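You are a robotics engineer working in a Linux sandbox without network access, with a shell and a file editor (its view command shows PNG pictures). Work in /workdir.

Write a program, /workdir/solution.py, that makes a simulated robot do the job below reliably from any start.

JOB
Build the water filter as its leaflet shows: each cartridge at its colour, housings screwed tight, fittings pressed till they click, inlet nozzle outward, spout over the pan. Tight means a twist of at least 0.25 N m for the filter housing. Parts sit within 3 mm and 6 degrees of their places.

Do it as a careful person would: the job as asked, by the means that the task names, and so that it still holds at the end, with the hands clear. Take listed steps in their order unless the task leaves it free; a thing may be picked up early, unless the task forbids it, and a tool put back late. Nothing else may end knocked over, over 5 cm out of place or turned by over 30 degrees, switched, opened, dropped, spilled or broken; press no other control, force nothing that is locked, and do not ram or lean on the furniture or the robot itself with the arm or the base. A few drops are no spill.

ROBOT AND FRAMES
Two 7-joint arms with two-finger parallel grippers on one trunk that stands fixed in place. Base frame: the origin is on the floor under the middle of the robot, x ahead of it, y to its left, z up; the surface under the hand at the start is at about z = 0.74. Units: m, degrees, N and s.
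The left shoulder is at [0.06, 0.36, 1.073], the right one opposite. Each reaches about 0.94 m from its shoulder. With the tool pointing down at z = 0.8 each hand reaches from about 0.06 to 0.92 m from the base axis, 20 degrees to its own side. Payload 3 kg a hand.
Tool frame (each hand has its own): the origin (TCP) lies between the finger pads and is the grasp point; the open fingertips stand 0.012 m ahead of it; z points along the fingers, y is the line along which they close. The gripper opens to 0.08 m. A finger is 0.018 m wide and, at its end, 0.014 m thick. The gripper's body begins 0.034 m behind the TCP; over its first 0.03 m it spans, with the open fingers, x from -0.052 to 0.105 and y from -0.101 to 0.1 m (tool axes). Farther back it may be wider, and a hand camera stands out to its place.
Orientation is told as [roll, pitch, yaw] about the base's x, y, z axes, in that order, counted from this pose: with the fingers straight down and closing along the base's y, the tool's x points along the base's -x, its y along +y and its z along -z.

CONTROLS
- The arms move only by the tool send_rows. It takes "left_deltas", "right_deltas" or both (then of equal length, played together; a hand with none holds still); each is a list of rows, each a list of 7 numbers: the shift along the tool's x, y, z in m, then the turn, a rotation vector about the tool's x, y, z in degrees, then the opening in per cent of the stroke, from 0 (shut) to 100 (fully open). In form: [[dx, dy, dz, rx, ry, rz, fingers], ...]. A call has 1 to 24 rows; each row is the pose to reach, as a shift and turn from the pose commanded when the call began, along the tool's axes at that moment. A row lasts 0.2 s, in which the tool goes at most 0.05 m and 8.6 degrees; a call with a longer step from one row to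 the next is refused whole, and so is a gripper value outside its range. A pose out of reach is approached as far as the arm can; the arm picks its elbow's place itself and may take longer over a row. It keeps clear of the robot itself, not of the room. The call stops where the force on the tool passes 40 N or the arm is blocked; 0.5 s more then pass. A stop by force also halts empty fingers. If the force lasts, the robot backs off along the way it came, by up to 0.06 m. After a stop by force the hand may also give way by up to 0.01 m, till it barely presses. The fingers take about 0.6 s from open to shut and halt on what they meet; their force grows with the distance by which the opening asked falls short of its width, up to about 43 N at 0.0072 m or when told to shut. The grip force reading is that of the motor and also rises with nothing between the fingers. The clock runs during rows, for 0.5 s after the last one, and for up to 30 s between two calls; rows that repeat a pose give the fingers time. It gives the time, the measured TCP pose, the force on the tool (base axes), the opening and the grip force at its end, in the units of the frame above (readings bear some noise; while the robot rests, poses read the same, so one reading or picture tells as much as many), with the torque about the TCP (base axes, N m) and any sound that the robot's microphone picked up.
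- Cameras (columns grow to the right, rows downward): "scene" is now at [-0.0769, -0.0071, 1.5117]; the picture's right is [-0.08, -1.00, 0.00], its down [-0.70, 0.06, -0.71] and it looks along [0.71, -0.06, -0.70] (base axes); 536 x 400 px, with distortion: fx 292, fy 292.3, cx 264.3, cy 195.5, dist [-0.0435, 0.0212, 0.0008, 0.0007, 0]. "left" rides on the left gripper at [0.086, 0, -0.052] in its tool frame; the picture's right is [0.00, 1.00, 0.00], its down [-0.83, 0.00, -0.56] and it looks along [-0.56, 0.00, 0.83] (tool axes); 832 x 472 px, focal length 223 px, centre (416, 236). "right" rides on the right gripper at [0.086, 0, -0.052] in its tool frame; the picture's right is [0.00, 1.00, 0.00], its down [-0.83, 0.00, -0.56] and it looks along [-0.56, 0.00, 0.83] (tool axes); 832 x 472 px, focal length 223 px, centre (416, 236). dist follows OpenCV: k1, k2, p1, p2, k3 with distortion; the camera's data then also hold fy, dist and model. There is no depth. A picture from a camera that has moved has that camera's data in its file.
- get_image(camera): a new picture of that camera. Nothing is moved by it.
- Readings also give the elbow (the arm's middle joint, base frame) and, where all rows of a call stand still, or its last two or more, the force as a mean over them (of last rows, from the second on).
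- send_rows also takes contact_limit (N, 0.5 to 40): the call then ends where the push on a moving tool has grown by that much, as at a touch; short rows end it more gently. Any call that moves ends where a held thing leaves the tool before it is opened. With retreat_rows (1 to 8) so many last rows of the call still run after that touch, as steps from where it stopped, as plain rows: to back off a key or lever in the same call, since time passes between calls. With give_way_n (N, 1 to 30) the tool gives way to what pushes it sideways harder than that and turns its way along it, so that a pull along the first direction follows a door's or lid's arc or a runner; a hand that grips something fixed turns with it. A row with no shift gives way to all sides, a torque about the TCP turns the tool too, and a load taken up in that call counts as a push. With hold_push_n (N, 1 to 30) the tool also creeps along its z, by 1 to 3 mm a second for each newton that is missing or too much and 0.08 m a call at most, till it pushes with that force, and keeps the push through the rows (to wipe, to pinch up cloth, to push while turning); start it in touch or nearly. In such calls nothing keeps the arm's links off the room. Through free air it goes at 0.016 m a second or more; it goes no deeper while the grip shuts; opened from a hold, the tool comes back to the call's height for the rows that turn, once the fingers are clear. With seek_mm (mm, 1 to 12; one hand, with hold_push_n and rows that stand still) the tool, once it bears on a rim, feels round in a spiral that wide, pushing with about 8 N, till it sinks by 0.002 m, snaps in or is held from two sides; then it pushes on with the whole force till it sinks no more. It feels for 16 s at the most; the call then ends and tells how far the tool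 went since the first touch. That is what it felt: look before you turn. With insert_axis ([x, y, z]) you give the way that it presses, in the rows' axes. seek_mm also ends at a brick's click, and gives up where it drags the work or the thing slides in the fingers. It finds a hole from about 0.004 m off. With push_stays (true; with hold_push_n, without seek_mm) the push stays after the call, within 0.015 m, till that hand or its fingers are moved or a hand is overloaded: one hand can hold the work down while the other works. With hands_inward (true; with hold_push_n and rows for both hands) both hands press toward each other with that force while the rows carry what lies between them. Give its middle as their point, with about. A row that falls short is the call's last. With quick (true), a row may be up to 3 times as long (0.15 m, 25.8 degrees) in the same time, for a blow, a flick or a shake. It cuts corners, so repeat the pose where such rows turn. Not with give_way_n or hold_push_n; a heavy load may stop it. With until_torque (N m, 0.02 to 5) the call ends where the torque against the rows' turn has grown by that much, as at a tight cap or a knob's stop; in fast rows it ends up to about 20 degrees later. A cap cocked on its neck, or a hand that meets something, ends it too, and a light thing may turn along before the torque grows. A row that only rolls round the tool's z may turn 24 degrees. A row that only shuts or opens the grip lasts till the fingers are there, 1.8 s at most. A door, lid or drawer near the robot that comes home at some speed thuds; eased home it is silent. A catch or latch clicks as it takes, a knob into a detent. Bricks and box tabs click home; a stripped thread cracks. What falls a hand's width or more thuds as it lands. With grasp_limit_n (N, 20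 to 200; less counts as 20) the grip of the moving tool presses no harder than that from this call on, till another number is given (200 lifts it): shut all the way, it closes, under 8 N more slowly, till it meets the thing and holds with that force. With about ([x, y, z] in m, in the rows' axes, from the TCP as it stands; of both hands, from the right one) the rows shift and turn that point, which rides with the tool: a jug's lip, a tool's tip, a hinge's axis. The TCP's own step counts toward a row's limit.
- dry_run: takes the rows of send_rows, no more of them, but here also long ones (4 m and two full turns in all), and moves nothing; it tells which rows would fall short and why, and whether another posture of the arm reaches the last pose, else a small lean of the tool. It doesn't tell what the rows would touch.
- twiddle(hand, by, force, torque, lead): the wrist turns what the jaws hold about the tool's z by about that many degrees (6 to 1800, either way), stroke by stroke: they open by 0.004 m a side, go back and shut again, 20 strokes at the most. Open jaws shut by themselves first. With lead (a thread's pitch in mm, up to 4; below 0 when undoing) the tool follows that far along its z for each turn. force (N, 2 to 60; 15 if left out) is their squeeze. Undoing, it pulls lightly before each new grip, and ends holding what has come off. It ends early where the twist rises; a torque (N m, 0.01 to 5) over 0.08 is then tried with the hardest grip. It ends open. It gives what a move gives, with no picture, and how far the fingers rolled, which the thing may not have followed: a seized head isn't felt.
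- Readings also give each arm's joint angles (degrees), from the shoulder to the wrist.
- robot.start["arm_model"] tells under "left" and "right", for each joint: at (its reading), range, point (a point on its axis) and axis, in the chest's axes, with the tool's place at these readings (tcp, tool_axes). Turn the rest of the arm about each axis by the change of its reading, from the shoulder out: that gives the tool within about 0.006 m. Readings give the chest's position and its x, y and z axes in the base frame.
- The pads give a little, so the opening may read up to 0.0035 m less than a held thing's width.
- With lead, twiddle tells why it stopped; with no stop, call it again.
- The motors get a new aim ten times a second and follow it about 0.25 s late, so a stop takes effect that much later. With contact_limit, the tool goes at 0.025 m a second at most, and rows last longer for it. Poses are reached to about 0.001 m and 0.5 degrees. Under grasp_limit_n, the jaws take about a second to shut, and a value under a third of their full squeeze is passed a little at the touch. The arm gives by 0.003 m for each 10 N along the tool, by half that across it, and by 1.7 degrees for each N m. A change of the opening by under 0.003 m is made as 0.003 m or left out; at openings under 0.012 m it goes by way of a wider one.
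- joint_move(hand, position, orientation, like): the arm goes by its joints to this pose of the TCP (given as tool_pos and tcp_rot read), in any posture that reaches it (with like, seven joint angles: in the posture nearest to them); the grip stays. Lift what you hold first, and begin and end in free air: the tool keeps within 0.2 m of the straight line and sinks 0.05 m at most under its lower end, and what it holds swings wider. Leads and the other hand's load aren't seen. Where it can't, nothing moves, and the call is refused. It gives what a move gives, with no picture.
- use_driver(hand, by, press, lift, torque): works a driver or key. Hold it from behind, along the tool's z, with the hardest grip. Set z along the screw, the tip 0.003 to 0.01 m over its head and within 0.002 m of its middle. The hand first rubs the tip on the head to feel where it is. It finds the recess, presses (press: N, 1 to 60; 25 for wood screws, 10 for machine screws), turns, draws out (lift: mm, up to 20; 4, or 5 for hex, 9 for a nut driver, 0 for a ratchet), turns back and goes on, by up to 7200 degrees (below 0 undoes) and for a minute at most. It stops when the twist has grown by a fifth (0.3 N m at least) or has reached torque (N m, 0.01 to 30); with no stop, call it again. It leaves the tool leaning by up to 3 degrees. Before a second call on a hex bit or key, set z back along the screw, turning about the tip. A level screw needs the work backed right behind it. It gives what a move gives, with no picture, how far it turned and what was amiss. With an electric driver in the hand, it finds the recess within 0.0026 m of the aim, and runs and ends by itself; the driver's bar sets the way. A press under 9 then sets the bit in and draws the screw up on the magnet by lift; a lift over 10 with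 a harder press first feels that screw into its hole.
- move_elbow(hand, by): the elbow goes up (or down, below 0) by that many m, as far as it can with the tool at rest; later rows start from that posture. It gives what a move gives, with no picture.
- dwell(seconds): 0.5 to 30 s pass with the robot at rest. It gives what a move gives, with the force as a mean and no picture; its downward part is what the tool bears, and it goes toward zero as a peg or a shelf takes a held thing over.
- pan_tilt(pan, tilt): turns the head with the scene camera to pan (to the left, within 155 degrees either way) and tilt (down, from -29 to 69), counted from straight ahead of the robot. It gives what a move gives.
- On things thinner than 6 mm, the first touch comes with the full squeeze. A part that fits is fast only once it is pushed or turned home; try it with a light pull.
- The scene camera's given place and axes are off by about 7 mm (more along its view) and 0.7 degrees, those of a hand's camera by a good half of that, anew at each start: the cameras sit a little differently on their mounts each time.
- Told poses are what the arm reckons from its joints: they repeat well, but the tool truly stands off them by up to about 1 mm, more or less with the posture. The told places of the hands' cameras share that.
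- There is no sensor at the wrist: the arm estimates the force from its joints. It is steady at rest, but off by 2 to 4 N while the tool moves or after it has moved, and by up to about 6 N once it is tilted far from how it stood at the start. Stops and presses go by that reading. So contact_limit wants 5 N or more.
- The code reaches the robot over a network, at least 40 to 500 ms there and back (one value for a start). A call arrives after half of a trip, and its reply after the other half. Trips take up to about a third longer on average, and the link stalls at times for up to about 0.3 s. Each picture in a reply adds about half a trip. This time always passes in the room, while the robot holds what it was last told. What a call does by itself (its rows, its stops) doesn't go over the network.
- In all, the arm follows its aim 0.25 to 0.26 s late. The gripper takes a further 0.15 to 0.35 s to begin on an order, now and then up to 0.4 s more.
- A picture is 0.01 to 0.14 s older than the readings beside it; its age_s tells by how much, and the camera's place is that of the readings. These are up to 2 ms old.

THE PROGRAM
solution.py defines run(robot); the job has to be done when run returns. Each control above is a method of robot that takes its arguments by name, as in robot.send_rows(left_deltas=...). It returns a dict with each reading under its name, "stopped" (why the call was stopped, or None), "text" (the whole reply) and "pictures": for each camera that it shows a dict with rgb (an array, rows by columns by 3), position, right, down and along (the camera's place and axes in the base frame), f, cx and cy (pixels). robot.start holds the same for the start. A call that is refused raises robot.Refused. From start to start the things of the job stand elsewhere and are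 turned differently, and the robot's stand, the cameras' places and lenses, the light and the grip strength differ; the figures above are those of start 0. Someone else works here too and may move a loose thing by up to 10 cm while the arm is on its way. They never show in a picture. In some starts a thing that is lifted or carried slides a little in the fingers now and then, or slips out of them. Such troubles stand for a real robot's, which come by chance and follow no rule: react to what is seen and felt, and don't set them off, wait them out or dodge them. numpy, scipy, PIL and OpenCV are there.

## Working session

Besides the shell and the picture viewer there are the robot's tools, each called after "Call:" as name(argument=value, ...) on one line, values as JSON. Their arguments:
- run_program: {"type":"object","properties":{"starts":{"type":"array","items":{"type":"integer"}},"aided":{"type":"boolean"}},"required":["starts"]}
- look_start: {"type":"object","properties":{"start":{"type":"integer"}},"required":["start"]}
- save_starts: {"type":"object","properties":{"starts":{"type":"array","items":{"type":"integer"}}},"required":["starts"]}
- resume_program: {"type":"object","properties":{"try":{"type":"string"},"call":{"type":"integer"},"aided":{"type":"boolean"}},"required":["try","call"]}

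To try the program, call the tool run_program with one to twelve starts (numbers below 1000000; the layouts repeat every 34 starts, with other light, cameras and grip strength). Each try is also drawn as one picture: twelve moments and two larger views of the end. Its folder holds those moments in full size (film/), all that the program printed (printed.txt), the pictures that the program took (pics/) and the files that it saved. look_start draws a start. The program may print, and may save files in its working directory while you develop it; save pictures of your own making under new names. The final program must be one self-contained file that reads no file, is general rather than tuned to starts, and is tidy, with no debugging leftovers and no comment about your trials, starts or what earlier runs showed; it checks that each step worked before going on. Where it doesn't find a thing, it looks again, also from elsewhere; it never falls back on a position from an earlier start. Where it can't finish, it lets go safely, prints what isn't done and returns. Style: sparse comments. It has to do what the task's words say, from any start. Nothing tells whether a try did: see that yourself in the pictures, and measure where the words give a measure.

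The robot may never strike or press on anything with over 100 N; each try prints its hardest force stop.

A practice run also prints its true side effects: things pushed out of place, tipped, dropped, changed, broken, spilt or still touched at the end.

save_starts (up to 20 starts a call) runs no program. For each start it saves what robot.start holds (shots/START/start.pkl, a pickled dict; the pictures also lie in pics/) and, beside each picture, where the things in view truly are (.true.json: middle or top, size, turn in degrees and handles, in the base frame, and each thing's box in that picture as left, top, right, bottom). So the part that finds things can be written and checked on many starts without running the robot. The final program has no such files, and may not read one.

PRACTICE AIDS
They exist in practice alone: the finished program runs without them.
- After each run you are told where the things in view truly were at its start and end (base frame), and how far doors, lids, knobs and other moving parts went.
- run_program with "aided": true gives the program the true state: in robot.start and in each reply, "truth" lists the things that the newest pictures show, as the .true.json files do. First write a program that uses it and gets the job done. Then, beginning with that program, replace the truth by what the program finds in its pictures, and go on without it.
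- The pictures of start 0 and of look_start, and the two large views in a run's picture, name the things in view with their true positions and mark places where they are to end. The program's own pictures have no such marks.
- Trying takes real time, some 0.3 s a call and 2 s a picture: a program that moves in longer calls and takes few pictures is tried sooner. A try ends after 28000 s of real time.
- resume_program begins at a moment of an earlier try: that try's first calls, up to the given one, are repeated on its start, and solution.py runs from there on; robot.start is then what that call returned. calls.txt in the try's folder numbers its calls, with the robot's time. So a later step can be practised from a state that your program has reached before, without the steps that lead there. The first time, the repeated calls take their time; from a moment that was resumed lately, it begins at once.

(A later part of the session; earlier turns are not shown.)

View /workdir/dev/o.png

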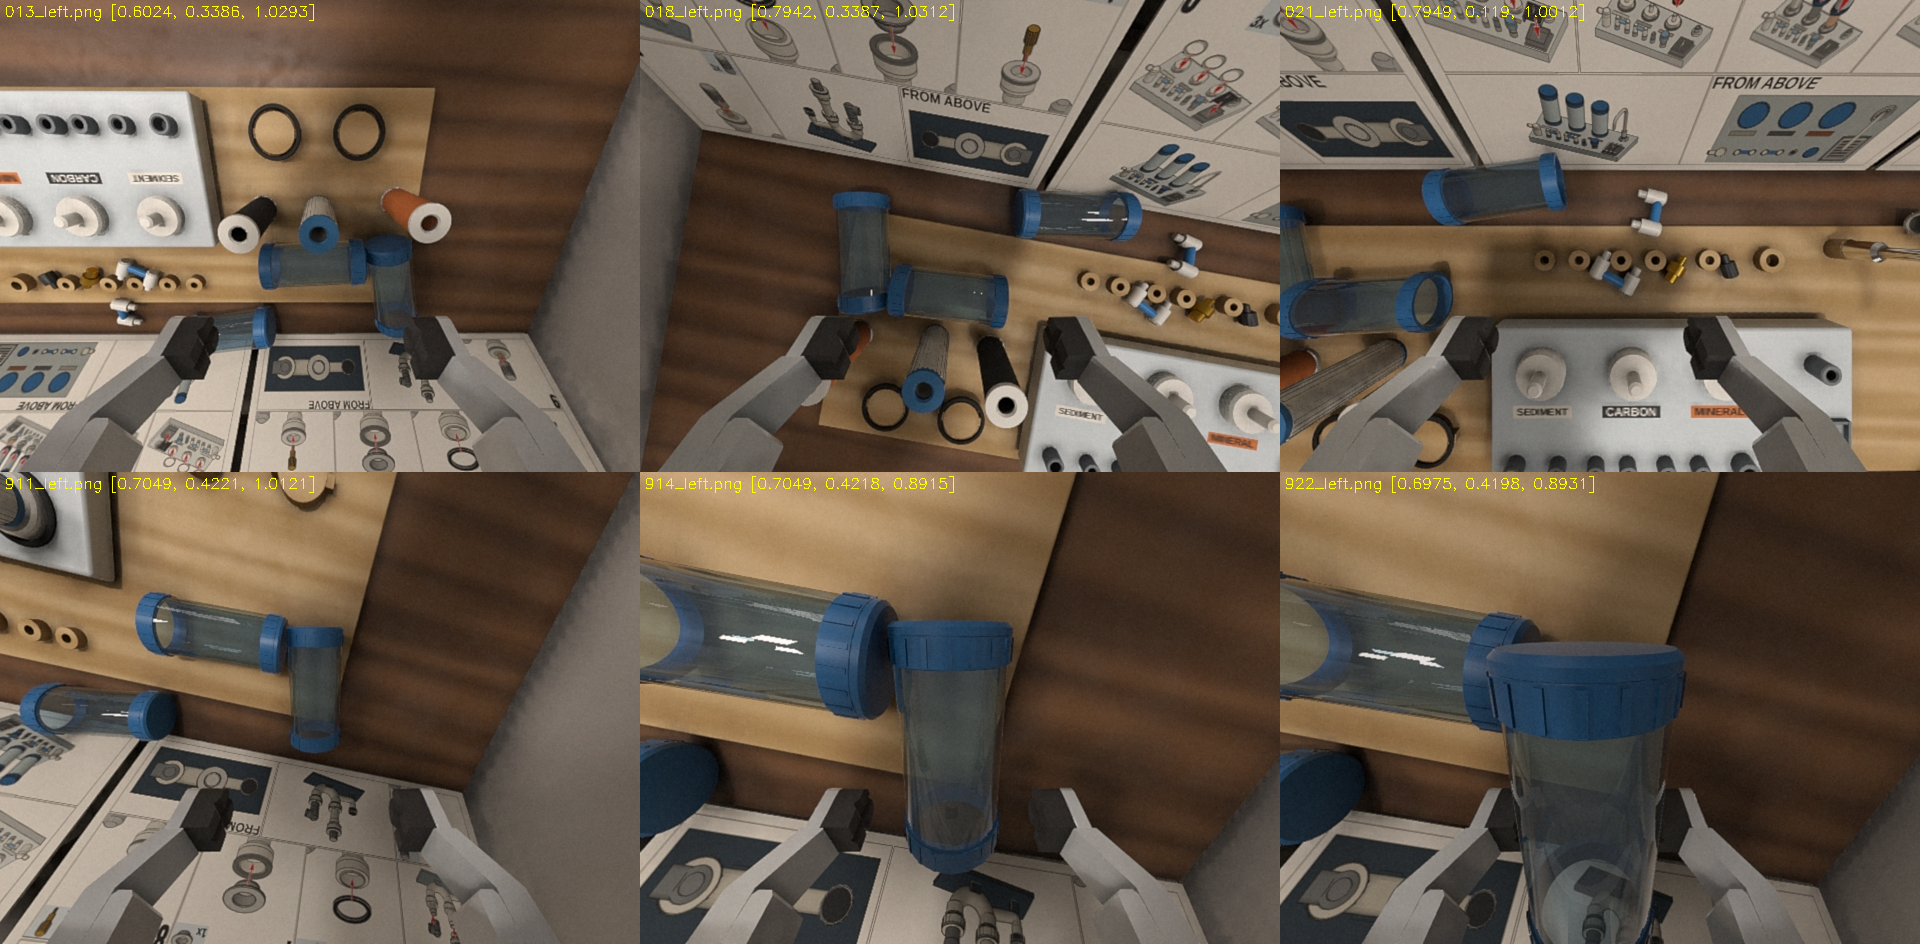

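```bash
cd /workdir; sed -n '1,22p;79,168p;201,358p' src/c_vision.py; sed -n 1,32p src/e_bench.py
```

```text
# Seeing. Colours are told by warmth, greenness and brightness, as logarithms: their means, then their spreads.

TINTS = {'table': (0.5, -0.02, 4.2, 0.14, 0.025, 0.4), 'board': (0.54, 0.06, 4.7, 0.09, 0.025, 0.45),
         'pale': (-0.01, 0, 5.1, 0.035, 0.015, 0.3), 'grey': (-0.03, 0, 4.3, 0.05, 0.02, 0.4),
         'white': (0.12, 0, 5.0, 0.08, 0.02, 0.35), 'black': (0.15, 0.003, 3.55, 0.19, 0.03, 0.32),
         'blue': (-0.72, 0.08, 4.3, 0.2, 0.05, 0.5), 'red': (1.25, -0.37, 4.0, 0.22, 0.07, 0.5),
         'orange': (1.1, -0.02, 4.3, 0.16, 0.05, 0.45), 'brass': (1.45, 0.36, 4.1, 0.3, 0.07, 0.7),
         'shade': (0.3, 0.015, 4.6, 0.08, 0.02, 0.3), 'metal': (0.1, 0, 4.8, 0.13, 0.03, 0.55),
         'clear': (-0.08, 0.02, 4.2, 0.2, 0.04, 0.5)}
NEAR = 0.13
COLOUR = {name: k for k, name in enumerate([*TINTS, 'any'])}


def likelihood(tints, colour):
    warm, green, bright, *spreads = TINTS[colour]
    across = tints[..., 1] - tints[..., 0] * (green / warm)
    misses = (tints[..., 0] - warm, across, tints[..., 2] - bright)
    return (1 + sum((miss / s) ** 2 for miss, s in zip(misses, spreads)) / 5) ** -4 / float(np.prod(spreads))


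class Window:
    """Part of a view, set against what is known to be there."""

    def __init__(self, view, known, centre=None, radius=0.0):
        self.view, self.pose = view, view.pose
        self.lo, self.hi = np.zeros(2, int), view.size
        if centre is not None:
            self.lo, self.hi = view.bounds(Solid(shift(centre), [radius] * 3, '').corners())
        self.empty = (self.hi - self.lo < 4).any()
        if self.empty:
            return
        crop = view.rgb[self.lo[1]:self.hi[1], self.lo[0]:self.hi[0]]
        self.smooth = cv2.GaussianBlur(crop.astype(np.float32), (0, 0), 0.7)
        self.depth, self.behind = view.render(known + view.hand(), self.lo, self.hi)
        self.free = ndimage.minimum_filter(self.depth, 3) + 0.003
        self.free[[0, -1]] = self.free[:, [0, -1]] = 0
        self.maps = {}

    def tints(self):
        r, g, b = np.moveaxis(np.log(self.smooth * self.view.arm.balance.astype(np.float32) + 6), -1, 0)
        return np.dstack([r - b, g - (r + b) / 2, (r + g + b) / 3])

    def evidence(self, colour):
        """From -1 to 1: how much better the colour explains each pixel than the known things do."""
        if not self.maps:
            tints = self.tints()
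            each = np.array([likelihood(tints, name) for name in TINTS])
            each = np.concatenate([each, 3 * each.mean(0)[None]])
            known = ndimage.maximum_filter(np.take_along_axis(each, self.behind[None], 0)[0], 1)
            self.maps = {'tints': tints, 'known': known + 0.03 * each[-1]}
        if colour not in self.maps:
            chance = likelihood(self.maps['tints'], colour)
            if colour in ('white', 'metal'):
                chance += 0.4 * likelihood(self.maps['tints'], 'shade')
            floor = {'metal': -0.4, 'white': -0.7}.get(colour, -1)
            self.maps[colour] = np.clip(np.log(chance / self.maps['known']) / 1.5, floor, 1)
        return self.maps[colour]

    def index(self, pixels):
        inside = np.clip(pixels - self.lo + 0.5, 0, self.hi - self.lo - 1).astype(np.int32)
        return inside[..., 1] * self.depth.shape[1] + inside[..., 0]

    def shows(self, points):
        q = apply(inverse(self.pose), points)
        return (q[..., 2] > 0.02) & (q[..., 2] < self.free.take(self.index(self.view.pixels(q))))

    def agreement(self, kind, poses):
        """For each pose of a part: the evidence summed over its pixels, and how many pixels those are."""
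        relative = (inverse(self.pose) @ poses).astype(np.float32)
        eye = place(inverse(relative)).astype(np.float32)
        q = apply(relative, kind.points)
        index = self.index(self.view.pixels(q))
        area = np.maximum(eye @ kind.areas.T - (kind.areas * kind.points).sum(1), 0) * self.view.lens[0, 0] ** 2
        area *= kind.open_to[(eye @ DIRECTIONS.T).argmax(1)] * (q[..., 2] > 0.02) * (q[..., 2] < self.free.take(index))
        area /= np.maximum(q[..., 2], 0.02) ** 3
        total = sum((self.evidence(c).take(index[:, kind.colours == c]) * area[:, kind.colours == c]).sum(1)
                    for c in np.unique(kind.colours))
        return total, area.sum(1)

    def edges(self, solids, relative, reach):
        """Visible outline points of the solids, their normals in the picture, and the edge's offset and strength there.

        Offsets count in pixels, or in larger units where a point is very near; the normals are shortened to match.
        """
        eye = place(inverse(relative))
        step = max(0.001, norm(eye - np.mean([place(s.pose) for s in solids], 0)) / 110)
        points, along = (np.vstack(x) for x in zip(*[s.outline(eye, step) for s in solids]))
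        keep = self.shows(apply(self.pose @ relative, points))
        points, along = points[keep], along[keep]
        keep = (cast(solids, eye, points - eye, 1e-4) > 0.999) & (distance(solids, points) > -1e-4)
        beside = np.cross(unit(points - eye), along) * 4e-4
        left, right = (cast(solids, eye, points + s * beside - eye) for s in (-1, 1))
        keep &= np.abs(np.minimum(left, 9) + np.minimum(right, 9) - 2) * norm(points - eye) > 2e-4
        points, along = points[keep], along[keep]
        if not len(points):
            return points, np.zeros((0, 2)), np.zeros(0), np.zeros(0)
        pixels = self.view.pixels(apply(relative, points))
        tangent = unit(self.view.pixels(apply(relative, points + along * 1e-4)) - pixels)
        normal, scale = tangent[:, ::-1] * (-1, 1), np.clip(NEAR / apply(relative, points)[:, 2:], 1, 4)
        steps = np.arange(-reach - 0.75, reach + 0.8, 0.25)
        line = (pixels - self.lo)[:, None] + (normal * scale)[:, None] * steps[:, None]
        profile = sum(sample(self.smooth, line + tangent[:, None] * t) for t in (-1, 0, 1)) / 3
        slope = norm(profile[:, 4:] - profile[:, :-4])
        peaks = slope[:, 1:-1] * (slope[:, 1:-1] >= np.maximum(slope[:, 2:], slope[:, :-2]))
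        k, rows = (peaks * np.exp(-(steps[3:-3] / reach) ** 2 / 2)).argmax(1), np.arange(len(points))
        a, b, c = (slope[rows, k + i] for i in range(3))
        offset = steps[k + 3] + np.clip((c - a) / (8 * (2 * b - a - c) + 1e-6), -0.2, 0.2)
        contrast = peaks[rows, k] / np.clip(profile.mean((1, 2)) / 110, 0.5, 1)
        return points, normal / scale, offset, np.clip((contrast - 3) / 15, 0, 1)

def mismatch(kind, a, b):
    """How far apart two poses of a part are: in m, and in degrees of a turn that shows."""
    R = (inverse(a) @ b)[..., :3, :3]
    tilt = angle(R[..., 2], Z)
    if kind.ends:
        tilt = np.minimum(tilt, 180 - tilt)
    twist = angle(R[..., 0], X) if kind.turns else 0
    return norm(place(a) - place(b)), np.maximum(tilt, np.minimum(twist, 180 - twist) if kind.turns == 2 else twist)


class Sighting:
    """A pose of a part, with how well its colours fill its shape and what share of its outline lies on edges."""

    def __init__(self, search, pose, matches):
        total, self.seen = search.agreement(pose[None])[:, 0]
        self.pose, self.merit, self.matches, self.lead = pose, search.merit(pose[None])[0], matches, 1
        self.fill, self.edges = total / (self.seen + 0.05), matches.sum() / (len(matches) + 5)
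        likely = self.merit > -0.15 and self.seen > 0.3 * len(search.windows)
        self.quality = (self.edges + min(self.fill, 0.4) / 4) * likely


class Search:
    """Looks for one kind of part near one place, in several views."""

    def __init__(self, kind, views, known, centre, reach, loose=True):
        self.kind, radius = kind, reach + kind.radius
        windows = [w for w in (Window(view, known, centre, radius) for view in views) if not w.empty]
        shares = np.array([w.shows(centre + DIRECTIONS[::4] * kind.radius * 0.6).mean() for w in windows])
        scales = np.array([w.view.lens[0, 0] / max(0.06, apply(inverse(w.pose), centre)[2]) for w in windows])
        chosen = [k for k in np.argsort(-shares * scales)[:7] if shares[k] > 0.1]
        self.windows, self.sizes = [windows[k] for k in chosen], norm(kind.areas).sum() / 4 * scales[chosen] ** 2
        self.supports = [s for s in known if s.distance(centre) < radius] + ROOM[:1] if loose else []
        self.probes = kind.cloud.points[::len(kind.cloud.points) // 80 + 1]

    def agreement(self, poses):
        return sum(np.array(w.agreement(self.kind, poses)) / size for w, size in zip(self.windows, self.sizes))

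    def merit(self, poses):
        merit = self.agreement(poses)[0] / len(self.windows)
        if self.supports:
            gap = distance(self.supports, apply(poses, self.probes)).min(1)
            merit -= 40 * np.maximum(abs(gap - 0.0005) - 0.002, 0)
        return merit

    def climb(self, poses, size, doubt=lambda poses: 0):
        """Better poses by trial and error, the best first."""
        merit = self.merit(poses) - doubt(poses)
        for keep, scale in ((48, 1), (32, 0.7), (20, 0.5), (12, 0.4), (8, 0.3), (6, 0.2), (6, 0.12), (6, 0.08)):
            best = np.argsort(-merit)[:keep]
            poses, merit = poses[best], merit[best]
            n = max(10, min(60, 300 // len(best)))
            parents = np.repeat(poses, n, 0)
            steps = RANDOM.normal(0, size * scale, (len(parents), 6)) * (RANDOM.random((len(parents), 6)) < 0.55)
            points = self.kind.points[RANDOM.integers(len(self.kind.points), size=(len(parents), 1))]
            pivots = apply(parents, points)[:, 0]
            trials = shift(steps[:, :3]) @ about(pivots, spin(steps[:, 3:] * 1.5 / self.kind.radius)) @ parents
            merits = (self.merit(trials) - doubt(trials)).reshape(-1, n)
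            best, better = merits.argmax(1) + np.arange(len(poses)) * n, merits.max(1) > merit
            poses[better], merit[better] = trials[best[better]], merits.max(1)[better]
        return poses[np.argsort(-merit)]

    def refine(self, pose, spread=(0.003,) * 3 + (0.15,) * 3, axes=SAME, reaches=(3, 2.5, 2, 1.5, 1.5), pivot=SAME):
        """Fit the outline; the pose's spread counts along these axes, at the pivot. Each view may be a little off."""
        cameras = inverse(np.array([w.pose for w in self.windows]))
        posed = lambda x: nudge(pose @ pivot, (x[:6].reshape(2, 3) @ axes[:3, :3].T).ravel()) @ inverse(pivot)
        play = [0.0004 if len(cameras) > 1 else 1e-6] * 3 * len(cameras)
        x, matches = align([(w, self.kind.seen) for w in self.windows],
                           lambda x: cameras @ shift(x[6:].reshape(-1, 3)) @ posed(x), [*spread, *play], reaches)
        return Sighting(self, posed(x), matches)

    def rivals(self, pose):
        """The same part in the same place, but the other way round."""
        flips = [turn(axis, 180) for axis in (X, Y, Z)[:3 if self.kind.turns == 1 else 2 if self.kind.turns else 1]]
        poses = [pose @ flip for flip in flips * (not self.kind.ends) + [turn(Z, 90)] * (self.kind.turns == 2)]
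        rounds = [end @ turn(Z, np.arange(0, 360, 10)) for end in (pose, pose @ flips[0])] * (self.kind is ELBOW)
        return poses + [turned[self.merit(turned).argmax()] for turned in rounds]

    def settled(self, pose):
        """The nearest pose in which the part stands or lies flat on what is under it."""
        pose = self.kind.levelled(pose)
        drop = cast(self.supports, apply(pose, self.probes) + Z * 0.01, -Z).min() - 0.01
        return shift(0, 0, -np.clip(drop, -0.01, 0.01)) @ pose

    def at_home(self, pose, home):
        """The fit with the part on its stand, turned about as in that pose. The spout sags toward its arch there."""
        pose = frame(self.kind.levelled(pose)[:3, :3], place(home))
        if self.kind is not SPOUT:
            return self.refine(pose, (0.002, 0.002, 2e-5, 3e-4, 3e-4, 0.1), reaches=(4, 3, 2.5, 2, 1.5, 1.5))
        pivot = shift(0, 0, 0.016 - SPOUT.middle)
        starts = pose @ turn(Z, np.arange(-32, 33, 8)) @ pivot @ turn(Y, -2.2) @ inverse(pivot)
        fits = [self.refine(start, (6e-4, 6e-4, 2e-5, 0.012, 0.012, 0.1), reaches=(4, 3, 2, 1.5), pivot=pivot)
                for start in starts]
        return max(fits, key=lambda found: found.edges + found.fill / 4 - 0.002 * mismatch(SPOUT, pose, found.pose)[1])

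    def rested(self, found):
        """The fit with the part set down on its stand or on what is under it, if that looks about as good."""
        flat = self.kind.levelled(found.pose)
        askew = mismatch(self.kind, flat, found.pose)[1]
        for home in self.kind.homes:
            near = norm(place(flat) - place(home)) < 0.02 * (self.kind.turns or 0.2)
            if near and askew < 20 and abs(flat[2, 2]) > 0.9:
                other = self.at_home(flat, home)
                if other.edges > found.edges - 0.15:
                    return other
        alone = sum(s.distance(apply(found.pose, self.probes)).min() < 0.003 for s in self.supports) < 2
        sight = np.mean([unit(place(flat) - place(window.pose)) for window in self.windows], 0)
        sight = np.r_[sight[:2] / max(-sight[2], 0.5), -1]
        for pose, level in [(flat, True)] * int(askew < 20) + [(found.pose, False)]:
            drop = cast(self.supports, apply(pose, self.kind.cloud.points) + Z * 0.004, -Z).min() - 0.004
            if -0.0035 < drop < (0.008 if level else 0.0035):
                spread = (0.003, 0.003, 2e-5, *[3e-4 if level else 0.02] * 2, 0.1)
                fits = [self.refine(shift(way * drop) @ pose, spread, reaches=(2.5, 2, 1.5))
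                        for way in [-Z, sight][:1 + (drop > 0.002)]]
                other = max(fits, key=lambda fit: fit.edges)
                if other.edges > found.edges - (0.2 if alone else 0.12 if askew < 5 or not level else 0.03):
                    return other
        return found

    def scores(self, found, given=(), trust=0.0):
        most = max(len(f.matches) for f in found) + 5
        return [f.merit + 1.5 * (f.matches - 0.3).sum() / most + self.kind.upright * (f.pose[2, 2] > 0.7) +
                sum((0.08 + trust) * (askew < 25) - 6 * min(off, 0.02)
                    for off, askew in (mismatch(self.kind, pose, f.pose) for pose in given))
                for f in found]

    def best(self, starts, given=(), trust=0.0):
        """The best fit from the given poses, which have that head start, and from many rough ones.

        Its lead is how far it is ahead of other ways of lying.
        """
        if not self.windows:
            return None
        picks = list(given)
        for pose in self.climb(starts, min(0.006, self.kind.radius / 4)) if len(starts) else ():
            if all(np.any(np.array(mismatch(self.kind, pose, other)) > (0.003, 15)) for other in picks):
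                picks.append(pose)
        found = [self.refine(pose) for pose in picks[:len(given) + 3]]
        leader = lambda: found[np.argmax(self.scores(found, given, trust))]
        if leader().edges < 0.22:
            return leader()
        found.append(self.refine(self.settled(leader().pose)))
        for rival in self.rivals(leader().pose):
            found += [self.refine(pose) for pose in (rival, self.climb(rival[None], 0.003)[0])]
        if leader().edges < 0.5:
            found.append(self.refine(self.climb(leader().pose @ spin(RANDOM.normal(0, 0.3, (300, 3))), 0.003)[0]))
        for step in (X, -X, Y, -Y) if leader().edges < 0.65 else ():
            found.append(self.refine(self.settled(leader().pose @ shift(step * min(0.003, self.kind.radius / 10)))))
        best, scores = leader(), self.scores(found, given, trust)
        others = [score for score, f in zip(scores, found) if mismatch(self.kind, best.pose, f.pose)[1] > 30]
        best.lead = max(scores) - max(others + [max(scores) - 1])
        return best

    def around(self, seed):
        """Rough poses that put some point of the key colour at the seed."""
        points = self.kind.points[self.kind.colours == self.kind.key]
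        n = 1500 if self.kind.radius < 0.03 else 3000
        points = points[RANDOM.integers(len(points), size=(n, 2))].mean(1)
        return shift(seed + RANDOM.normal(0, 0.002, (n, 3))) @ orientations(n) @ shift(-points)


# What is on the bench, and finding it.

LARGE = [CARTRIDGES[2], HOUSING, CARTRIDGES[1], CARTRIDGES[0], SPOUT]
SMALL = [RING, COLLAR, PAN, KNOB, LINK, GRID, ELBOW, SIEVE, VALVE, STOPPER]
BENCH = (-0.36, 0.24), (-0.56, 0.6)


class Part:
    """One part: its pose is None while it is missing, and counts from the tool while it is held.

    last: where it went missing. failed: the tool poses with which it couldn't be taken. stage: how it was set down.
    trust: how sure its way of lying is. studied: views of it from all sides, if it hasn't been touched since.
    pushes: how often it was pressed or screwed. fast: whether it was felt or heard to be home. seat: where it is set.
    """

    def __init__(self, kind):
        self.kind, self.failed, self.studied, self.pushes, self.trust = kind, [], [], 0, 0.0
        self.held = self.fast = False
        self.pose = self.last = self.stage = self.seat = None

    def settle(self, found, pose):
        self.pose, self.trust = pose, min(found.lead, 0.3)

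    def solids(self):
        return moved(self.pose, self.kind.solids)

    def lose(self):
        self.last, self.pose, self.stage, self.seat, self.studied = self.pose, None, None, None, []
```

```bash
cd /workdir; rm -rf /tmp/src_048; cp -r src /tmp/src_048; cat dev/lib.py | head -60; sed -n 52,91p src/e_bench.py; sed -n 60,77p src/c_vision.py; nproc; ls -d runs/0{30,31,32,33,36,37,44,46}_* | wc -l
```

```text
import glob, pickle, os, time, sys
for _f in sorted(glob.glob('/workdir/src/[a-z]_*.py')): exec(compile(open(_f).read(), _f, 'exec'))
from view import sheet, load
np.set_printoptions(precision=3, suppress=True, linewidth=200)
CAM = frame(np.array([[0, 1, 0], [-0.8265, 0, -0.563], [-0.563, 0, 0.8265]]).T, (0.086, 0, -0.052))
class FakeArm:
    def __init__(s, side): s.side = side; s.mount = CAM; s.anchor = SAME; s.gap = 0.08; s.balance = np.ones(3)
def campose(P):
    u, _, v = np.linalg.svd(np.c_[P['right'], P['down'], P['along']]); return frame(u @ v, P['position'])
def toolpose(r, side): return frame(Rotation.from_euler('xyz', r[side + '_tcp_rot'], degrees=True).as_matrix(), r[side + '_tool_pos']) @ DOWN
def mkview(arm, d, fix=SAME):
    arm.gap = d.get('gap', 0.08); arm.told = d['pose'] if 'pose' in d else fix @ campose(d['pic']) @ inverse(CAM)
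    v = View(arm, d['pic']); v.target = d.get('target'); return v
def cal(arm, views, key):
    f = f'/workdir/dev/cache/cal{key}.pkl'
    if not os.path.exists(f):
        e = calibrate(arm, views); pickle.dump((arm.mount, arm.anchor, arm.balance, e), open(f, 'wb'))
    arm.mount, arm.anchor, arm.balance, arm.e = pickle.load(open(f, 'rb'))
def session(s):
    d = f'/workdir/runs/007_start{s}'; st = pickle.load(open(d + '/start.pkl', 'rb')); out = {}
    for c in 'LR':
        arm = FakeArm(c)
        for f in sorted(glob.glob(f'{d}/{c}_*.pkl'), key=lambda f: f[-7:]): out.setdefault(f.split('_')[-2], []).append(mkview(arm, pickle.load(open(f, 'rb'))))
        cal(arm, [v for v in out['base'] if v.arm is arm], f's{s}{c}')
    for t in st['truth']: t['p'] = np.array(t['centre']) - place(st['S'])
    return st, out
SETS = {int(d.split('start')[1]): d for d in sorted(glob.glob('/workdir/runs/00[45]_start*')) if os.path.exists(d + '/R4.pkl')}
def survey(s):
    d = SETS[s]; st = pickle.load(open(d + '/start.pkl', 'rb')); out = []; r = pickle.load(open(f'/workdir/shots/{s}/start.pkl', 'rb'))
    for c, side in zip('LR', ('left', 'right')):
        arm = FakeArm(c); fix = toolpose(r, side) @ CAM @ inverse(campose(r['pictures'][side]))
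        vs = [mkview(arm, pickle.load(open(f'{d}/{c}{k}.pkl', 'rb')), fix) for k in range(5)]; cal(arm, vs, f'{s}{c}'); out += vs
    st['S'] = shift(st['C'] - [0.0005, 0, 0])
    for t in st['truth']: t['p'] = np.array(t['centre']) - place(st['S'])
    return st, out
def outline_px(v, solids, T, step=0.001):
    eye = apply(inverse(T), place(v.pose)); P = np.vstack([s.outline(eye, step)[0] for s in solids])
    ok = (cast(solids, eye, P - eye, 1e-4) > 0.999) & (distance(solids, P) > -1e-4); P = apply(T, P[ok]); return P[apply(inverse(v.pose), P)[:, 2] > 0.01]
def draw(v, solids, T, half=None, size=240, step=0.001, centre=None):
    P = outline_px(v, solids, T, step); c = place(T) if centre is None else np.array(centre); eye = place(v.pose)
    half = half or (norm(P - c).max() * 1.25 if len(P) else 0.03)
    a = unit(c - eye); r = unit(np.cross(a, Z + 0.05 * X)); d = np.cross(a, r); t = np.linspace(-half, half, size)
    im = cv2.remap(v.rgb, v.project(c + t[None, :, None] * r + t[:, None, None] * d).astype(np.float32), None, cv2.INTER_CUBIC)
    Q = eye + (P - eye) * (norm(c - eye) / ((P - eye) @ a))[:, None] - c
    uv = np.round((np.c_[Q @ r, Q @ d] / half + 1) / 2 * (size - 1)).astype(int); uv = uv[((uv >= 0) & (uv < size)).all(1)]
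    im[uv[:, 1], uv[:, 0]] = (0, 255, 0); return im
def overlay(v, items, step=0.002):
    im = v.rgb.copy()
    for solids, T in items:
        uv = np.round(v.project(outline_px(v, solids, T, step))).astype(int); uv = uv[((uv >= 0) & (uv < v.size)).all(1)]; im[uv[:, 1], uv[:, 0]] = (0, 255, 0)
    return im
def label(im, text):
    im = np.ascontiguousarray(im)
    for k, t in enumerate(text.split('\n')):
        cv2.putText(im, t, (2, 11 + 12 * k), 0, 0.38, (0, 0, 0), 3); cv2.putText(im, t, (2, 11 + 12 * k), 0, 0.38, (255, 255, 0), 1)
    return im
def show(S,f,w,size=300):
    kind=S.kind; rel=inverse(w.pose)@f.pose
    P,n,off,st=w.edges(kind.seen,rel,1.5); m=np.minimum(2*st,1)*np.exp(-(off/0.8)**2)
    c=w.view.project(place(f.pose)[None])[0]; uv=w.view.pixels(apply(rel,P)); h=abs(uv-c).max()*1.2
            solids.append(anywhere if last is None else post(740, 875, 300, 'any', at=place(last)[:2] * 1e3))
        return solids

    def missing(self, kind=None):
        return [p for p in self.parts if p.pose is None and kind in (None, p.kind)]

    def taken(self, point):
        """Whether a point lies in a known part, its hollows included, or where a close look has shown nothing."""
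        parts = self.known()[len(FIXED):]
        return distance(ROOM[1:] + self.vacant + [Solid(s.pose, s.half, '', s.is_round) for s in parts], point) < 0.002

    def sweep(self, kind, views, area, tries, least):
        """Look for the missing parts of one kind: on their stands, and wherever their colour shows in the area."""
        grid = lattice(*area, (0.744, 0.79 + min(kind.radius, 0.07)), 0.004)
        for home in kind.homes:
            if self.missing(kind) and not self.taken(apply(home, kind.points[0])):
                search = Search(kind, views, self.known(), place(home), 0.01)
                found = search.best([], [home])
                if found and found.edges > 0.38 and found.seen > 0.5 and mismatch(kind, home, found.pose)[0] < 0.006:
                    self.missing(kind)[0].settle(found, search.rested(found).pose)
        if not self.missing(kind):
            return
        for spot in hot_spots([Window(view, self.known()) for view in views], kind.key, grid, 40):
            if self.missing(kind) and tries >= 0 and not self.taken(spot):
                search = Search(kind, views, self.known(), spot, kind.radius)
                found = search.best(search.around(spot))
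                if not found or found.edges < 0.22:
                    continue
                afloat = kind.cloud.clearance(found.pose, self.known(*self.loose()))[0] > 0.007
                if found.quality > least + 0.2 * afloat and not self.taken(place(found.pose)):
                    self.missing(kind)[0].settle(found, search.rested(found).pose)
                else:
                    tries -= 1

    def take_stock(self, views):
        rounds = (LARGE, 1, 0.55), (LARGE, 2, 0.48), (SMALL, 2, 0.6), (SMALL, 3, 0.54), (LARGE + SMALL, 6, 0.46)
        for kinds, tries, least in rounds:
            for kind in kinds:
                if self.missing(kind):
                    self.sweep(kind, views, BENCH, tries, least)
        pixels = self.pixels(np.vstack([front[:, 0], cut.reshape(-1, 3)]))
        return np.clip([pixels.min(0), pixels.max(0) + 2], 0, self.size).astype(int)

    def render(self, solids, lo, hi):
        """Depth and colour of the solids between two pixels."""
        pose = self.pose
        grid = np.dstack(np.broadcast_arrays(np.arange(lo[0], hi[0]), np.arange(lo[1], hi[1])[:, None], 1))
        rays = grid @ (pose[:3, :3] @ np.linalg.inv(self.lens)).T
        depth, colour = np.full(grid.shape[:2], 9.0), np.full(grid.shape[:2], COLOUR['any'])
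        for solid in solids:
            a, b = np.clip(self.bounds(solid.corners()), lo, hi) - lo
            if (b > a).all():
                area = np.s_[a[1]:b[1], a[0]:b[0]]
                hit = solid.cast(place(pose), rays[area])
                colour[area][hit < depth[area]] = COLOUR[solid.colour]
                depth[area] = np.minimum(depth[area], hit)
        return depth, colour

2
80
```

```bash
cd /workdir && cmp solution.py /tmp/solution_clean_048.py && echo same && cat src/[a-z]_*.py | cmp - solution.py && echo srcsame && wc -l src/*.py solution.py && ls runs | tail -15
```

```text
same
srcsame
   240 src/a_geom.py
   181 src/b_models.py
   431 src/c_vision.py
   314 src/d_arm.py
    91 src/e_bench.py
   189 src/f_plan.py
   229 src/g_eyes.py
   256 src/h_hands.py
   294 src/i_job.py
  2225 solution.py
  4450 total
046_start255
046_start256
046_start257
046_start258
047_start252
048_start259
048_start261
048_start262
048_start263
048_start264
048_start265
048_start266
048_start267
048_start272
048_start273
```

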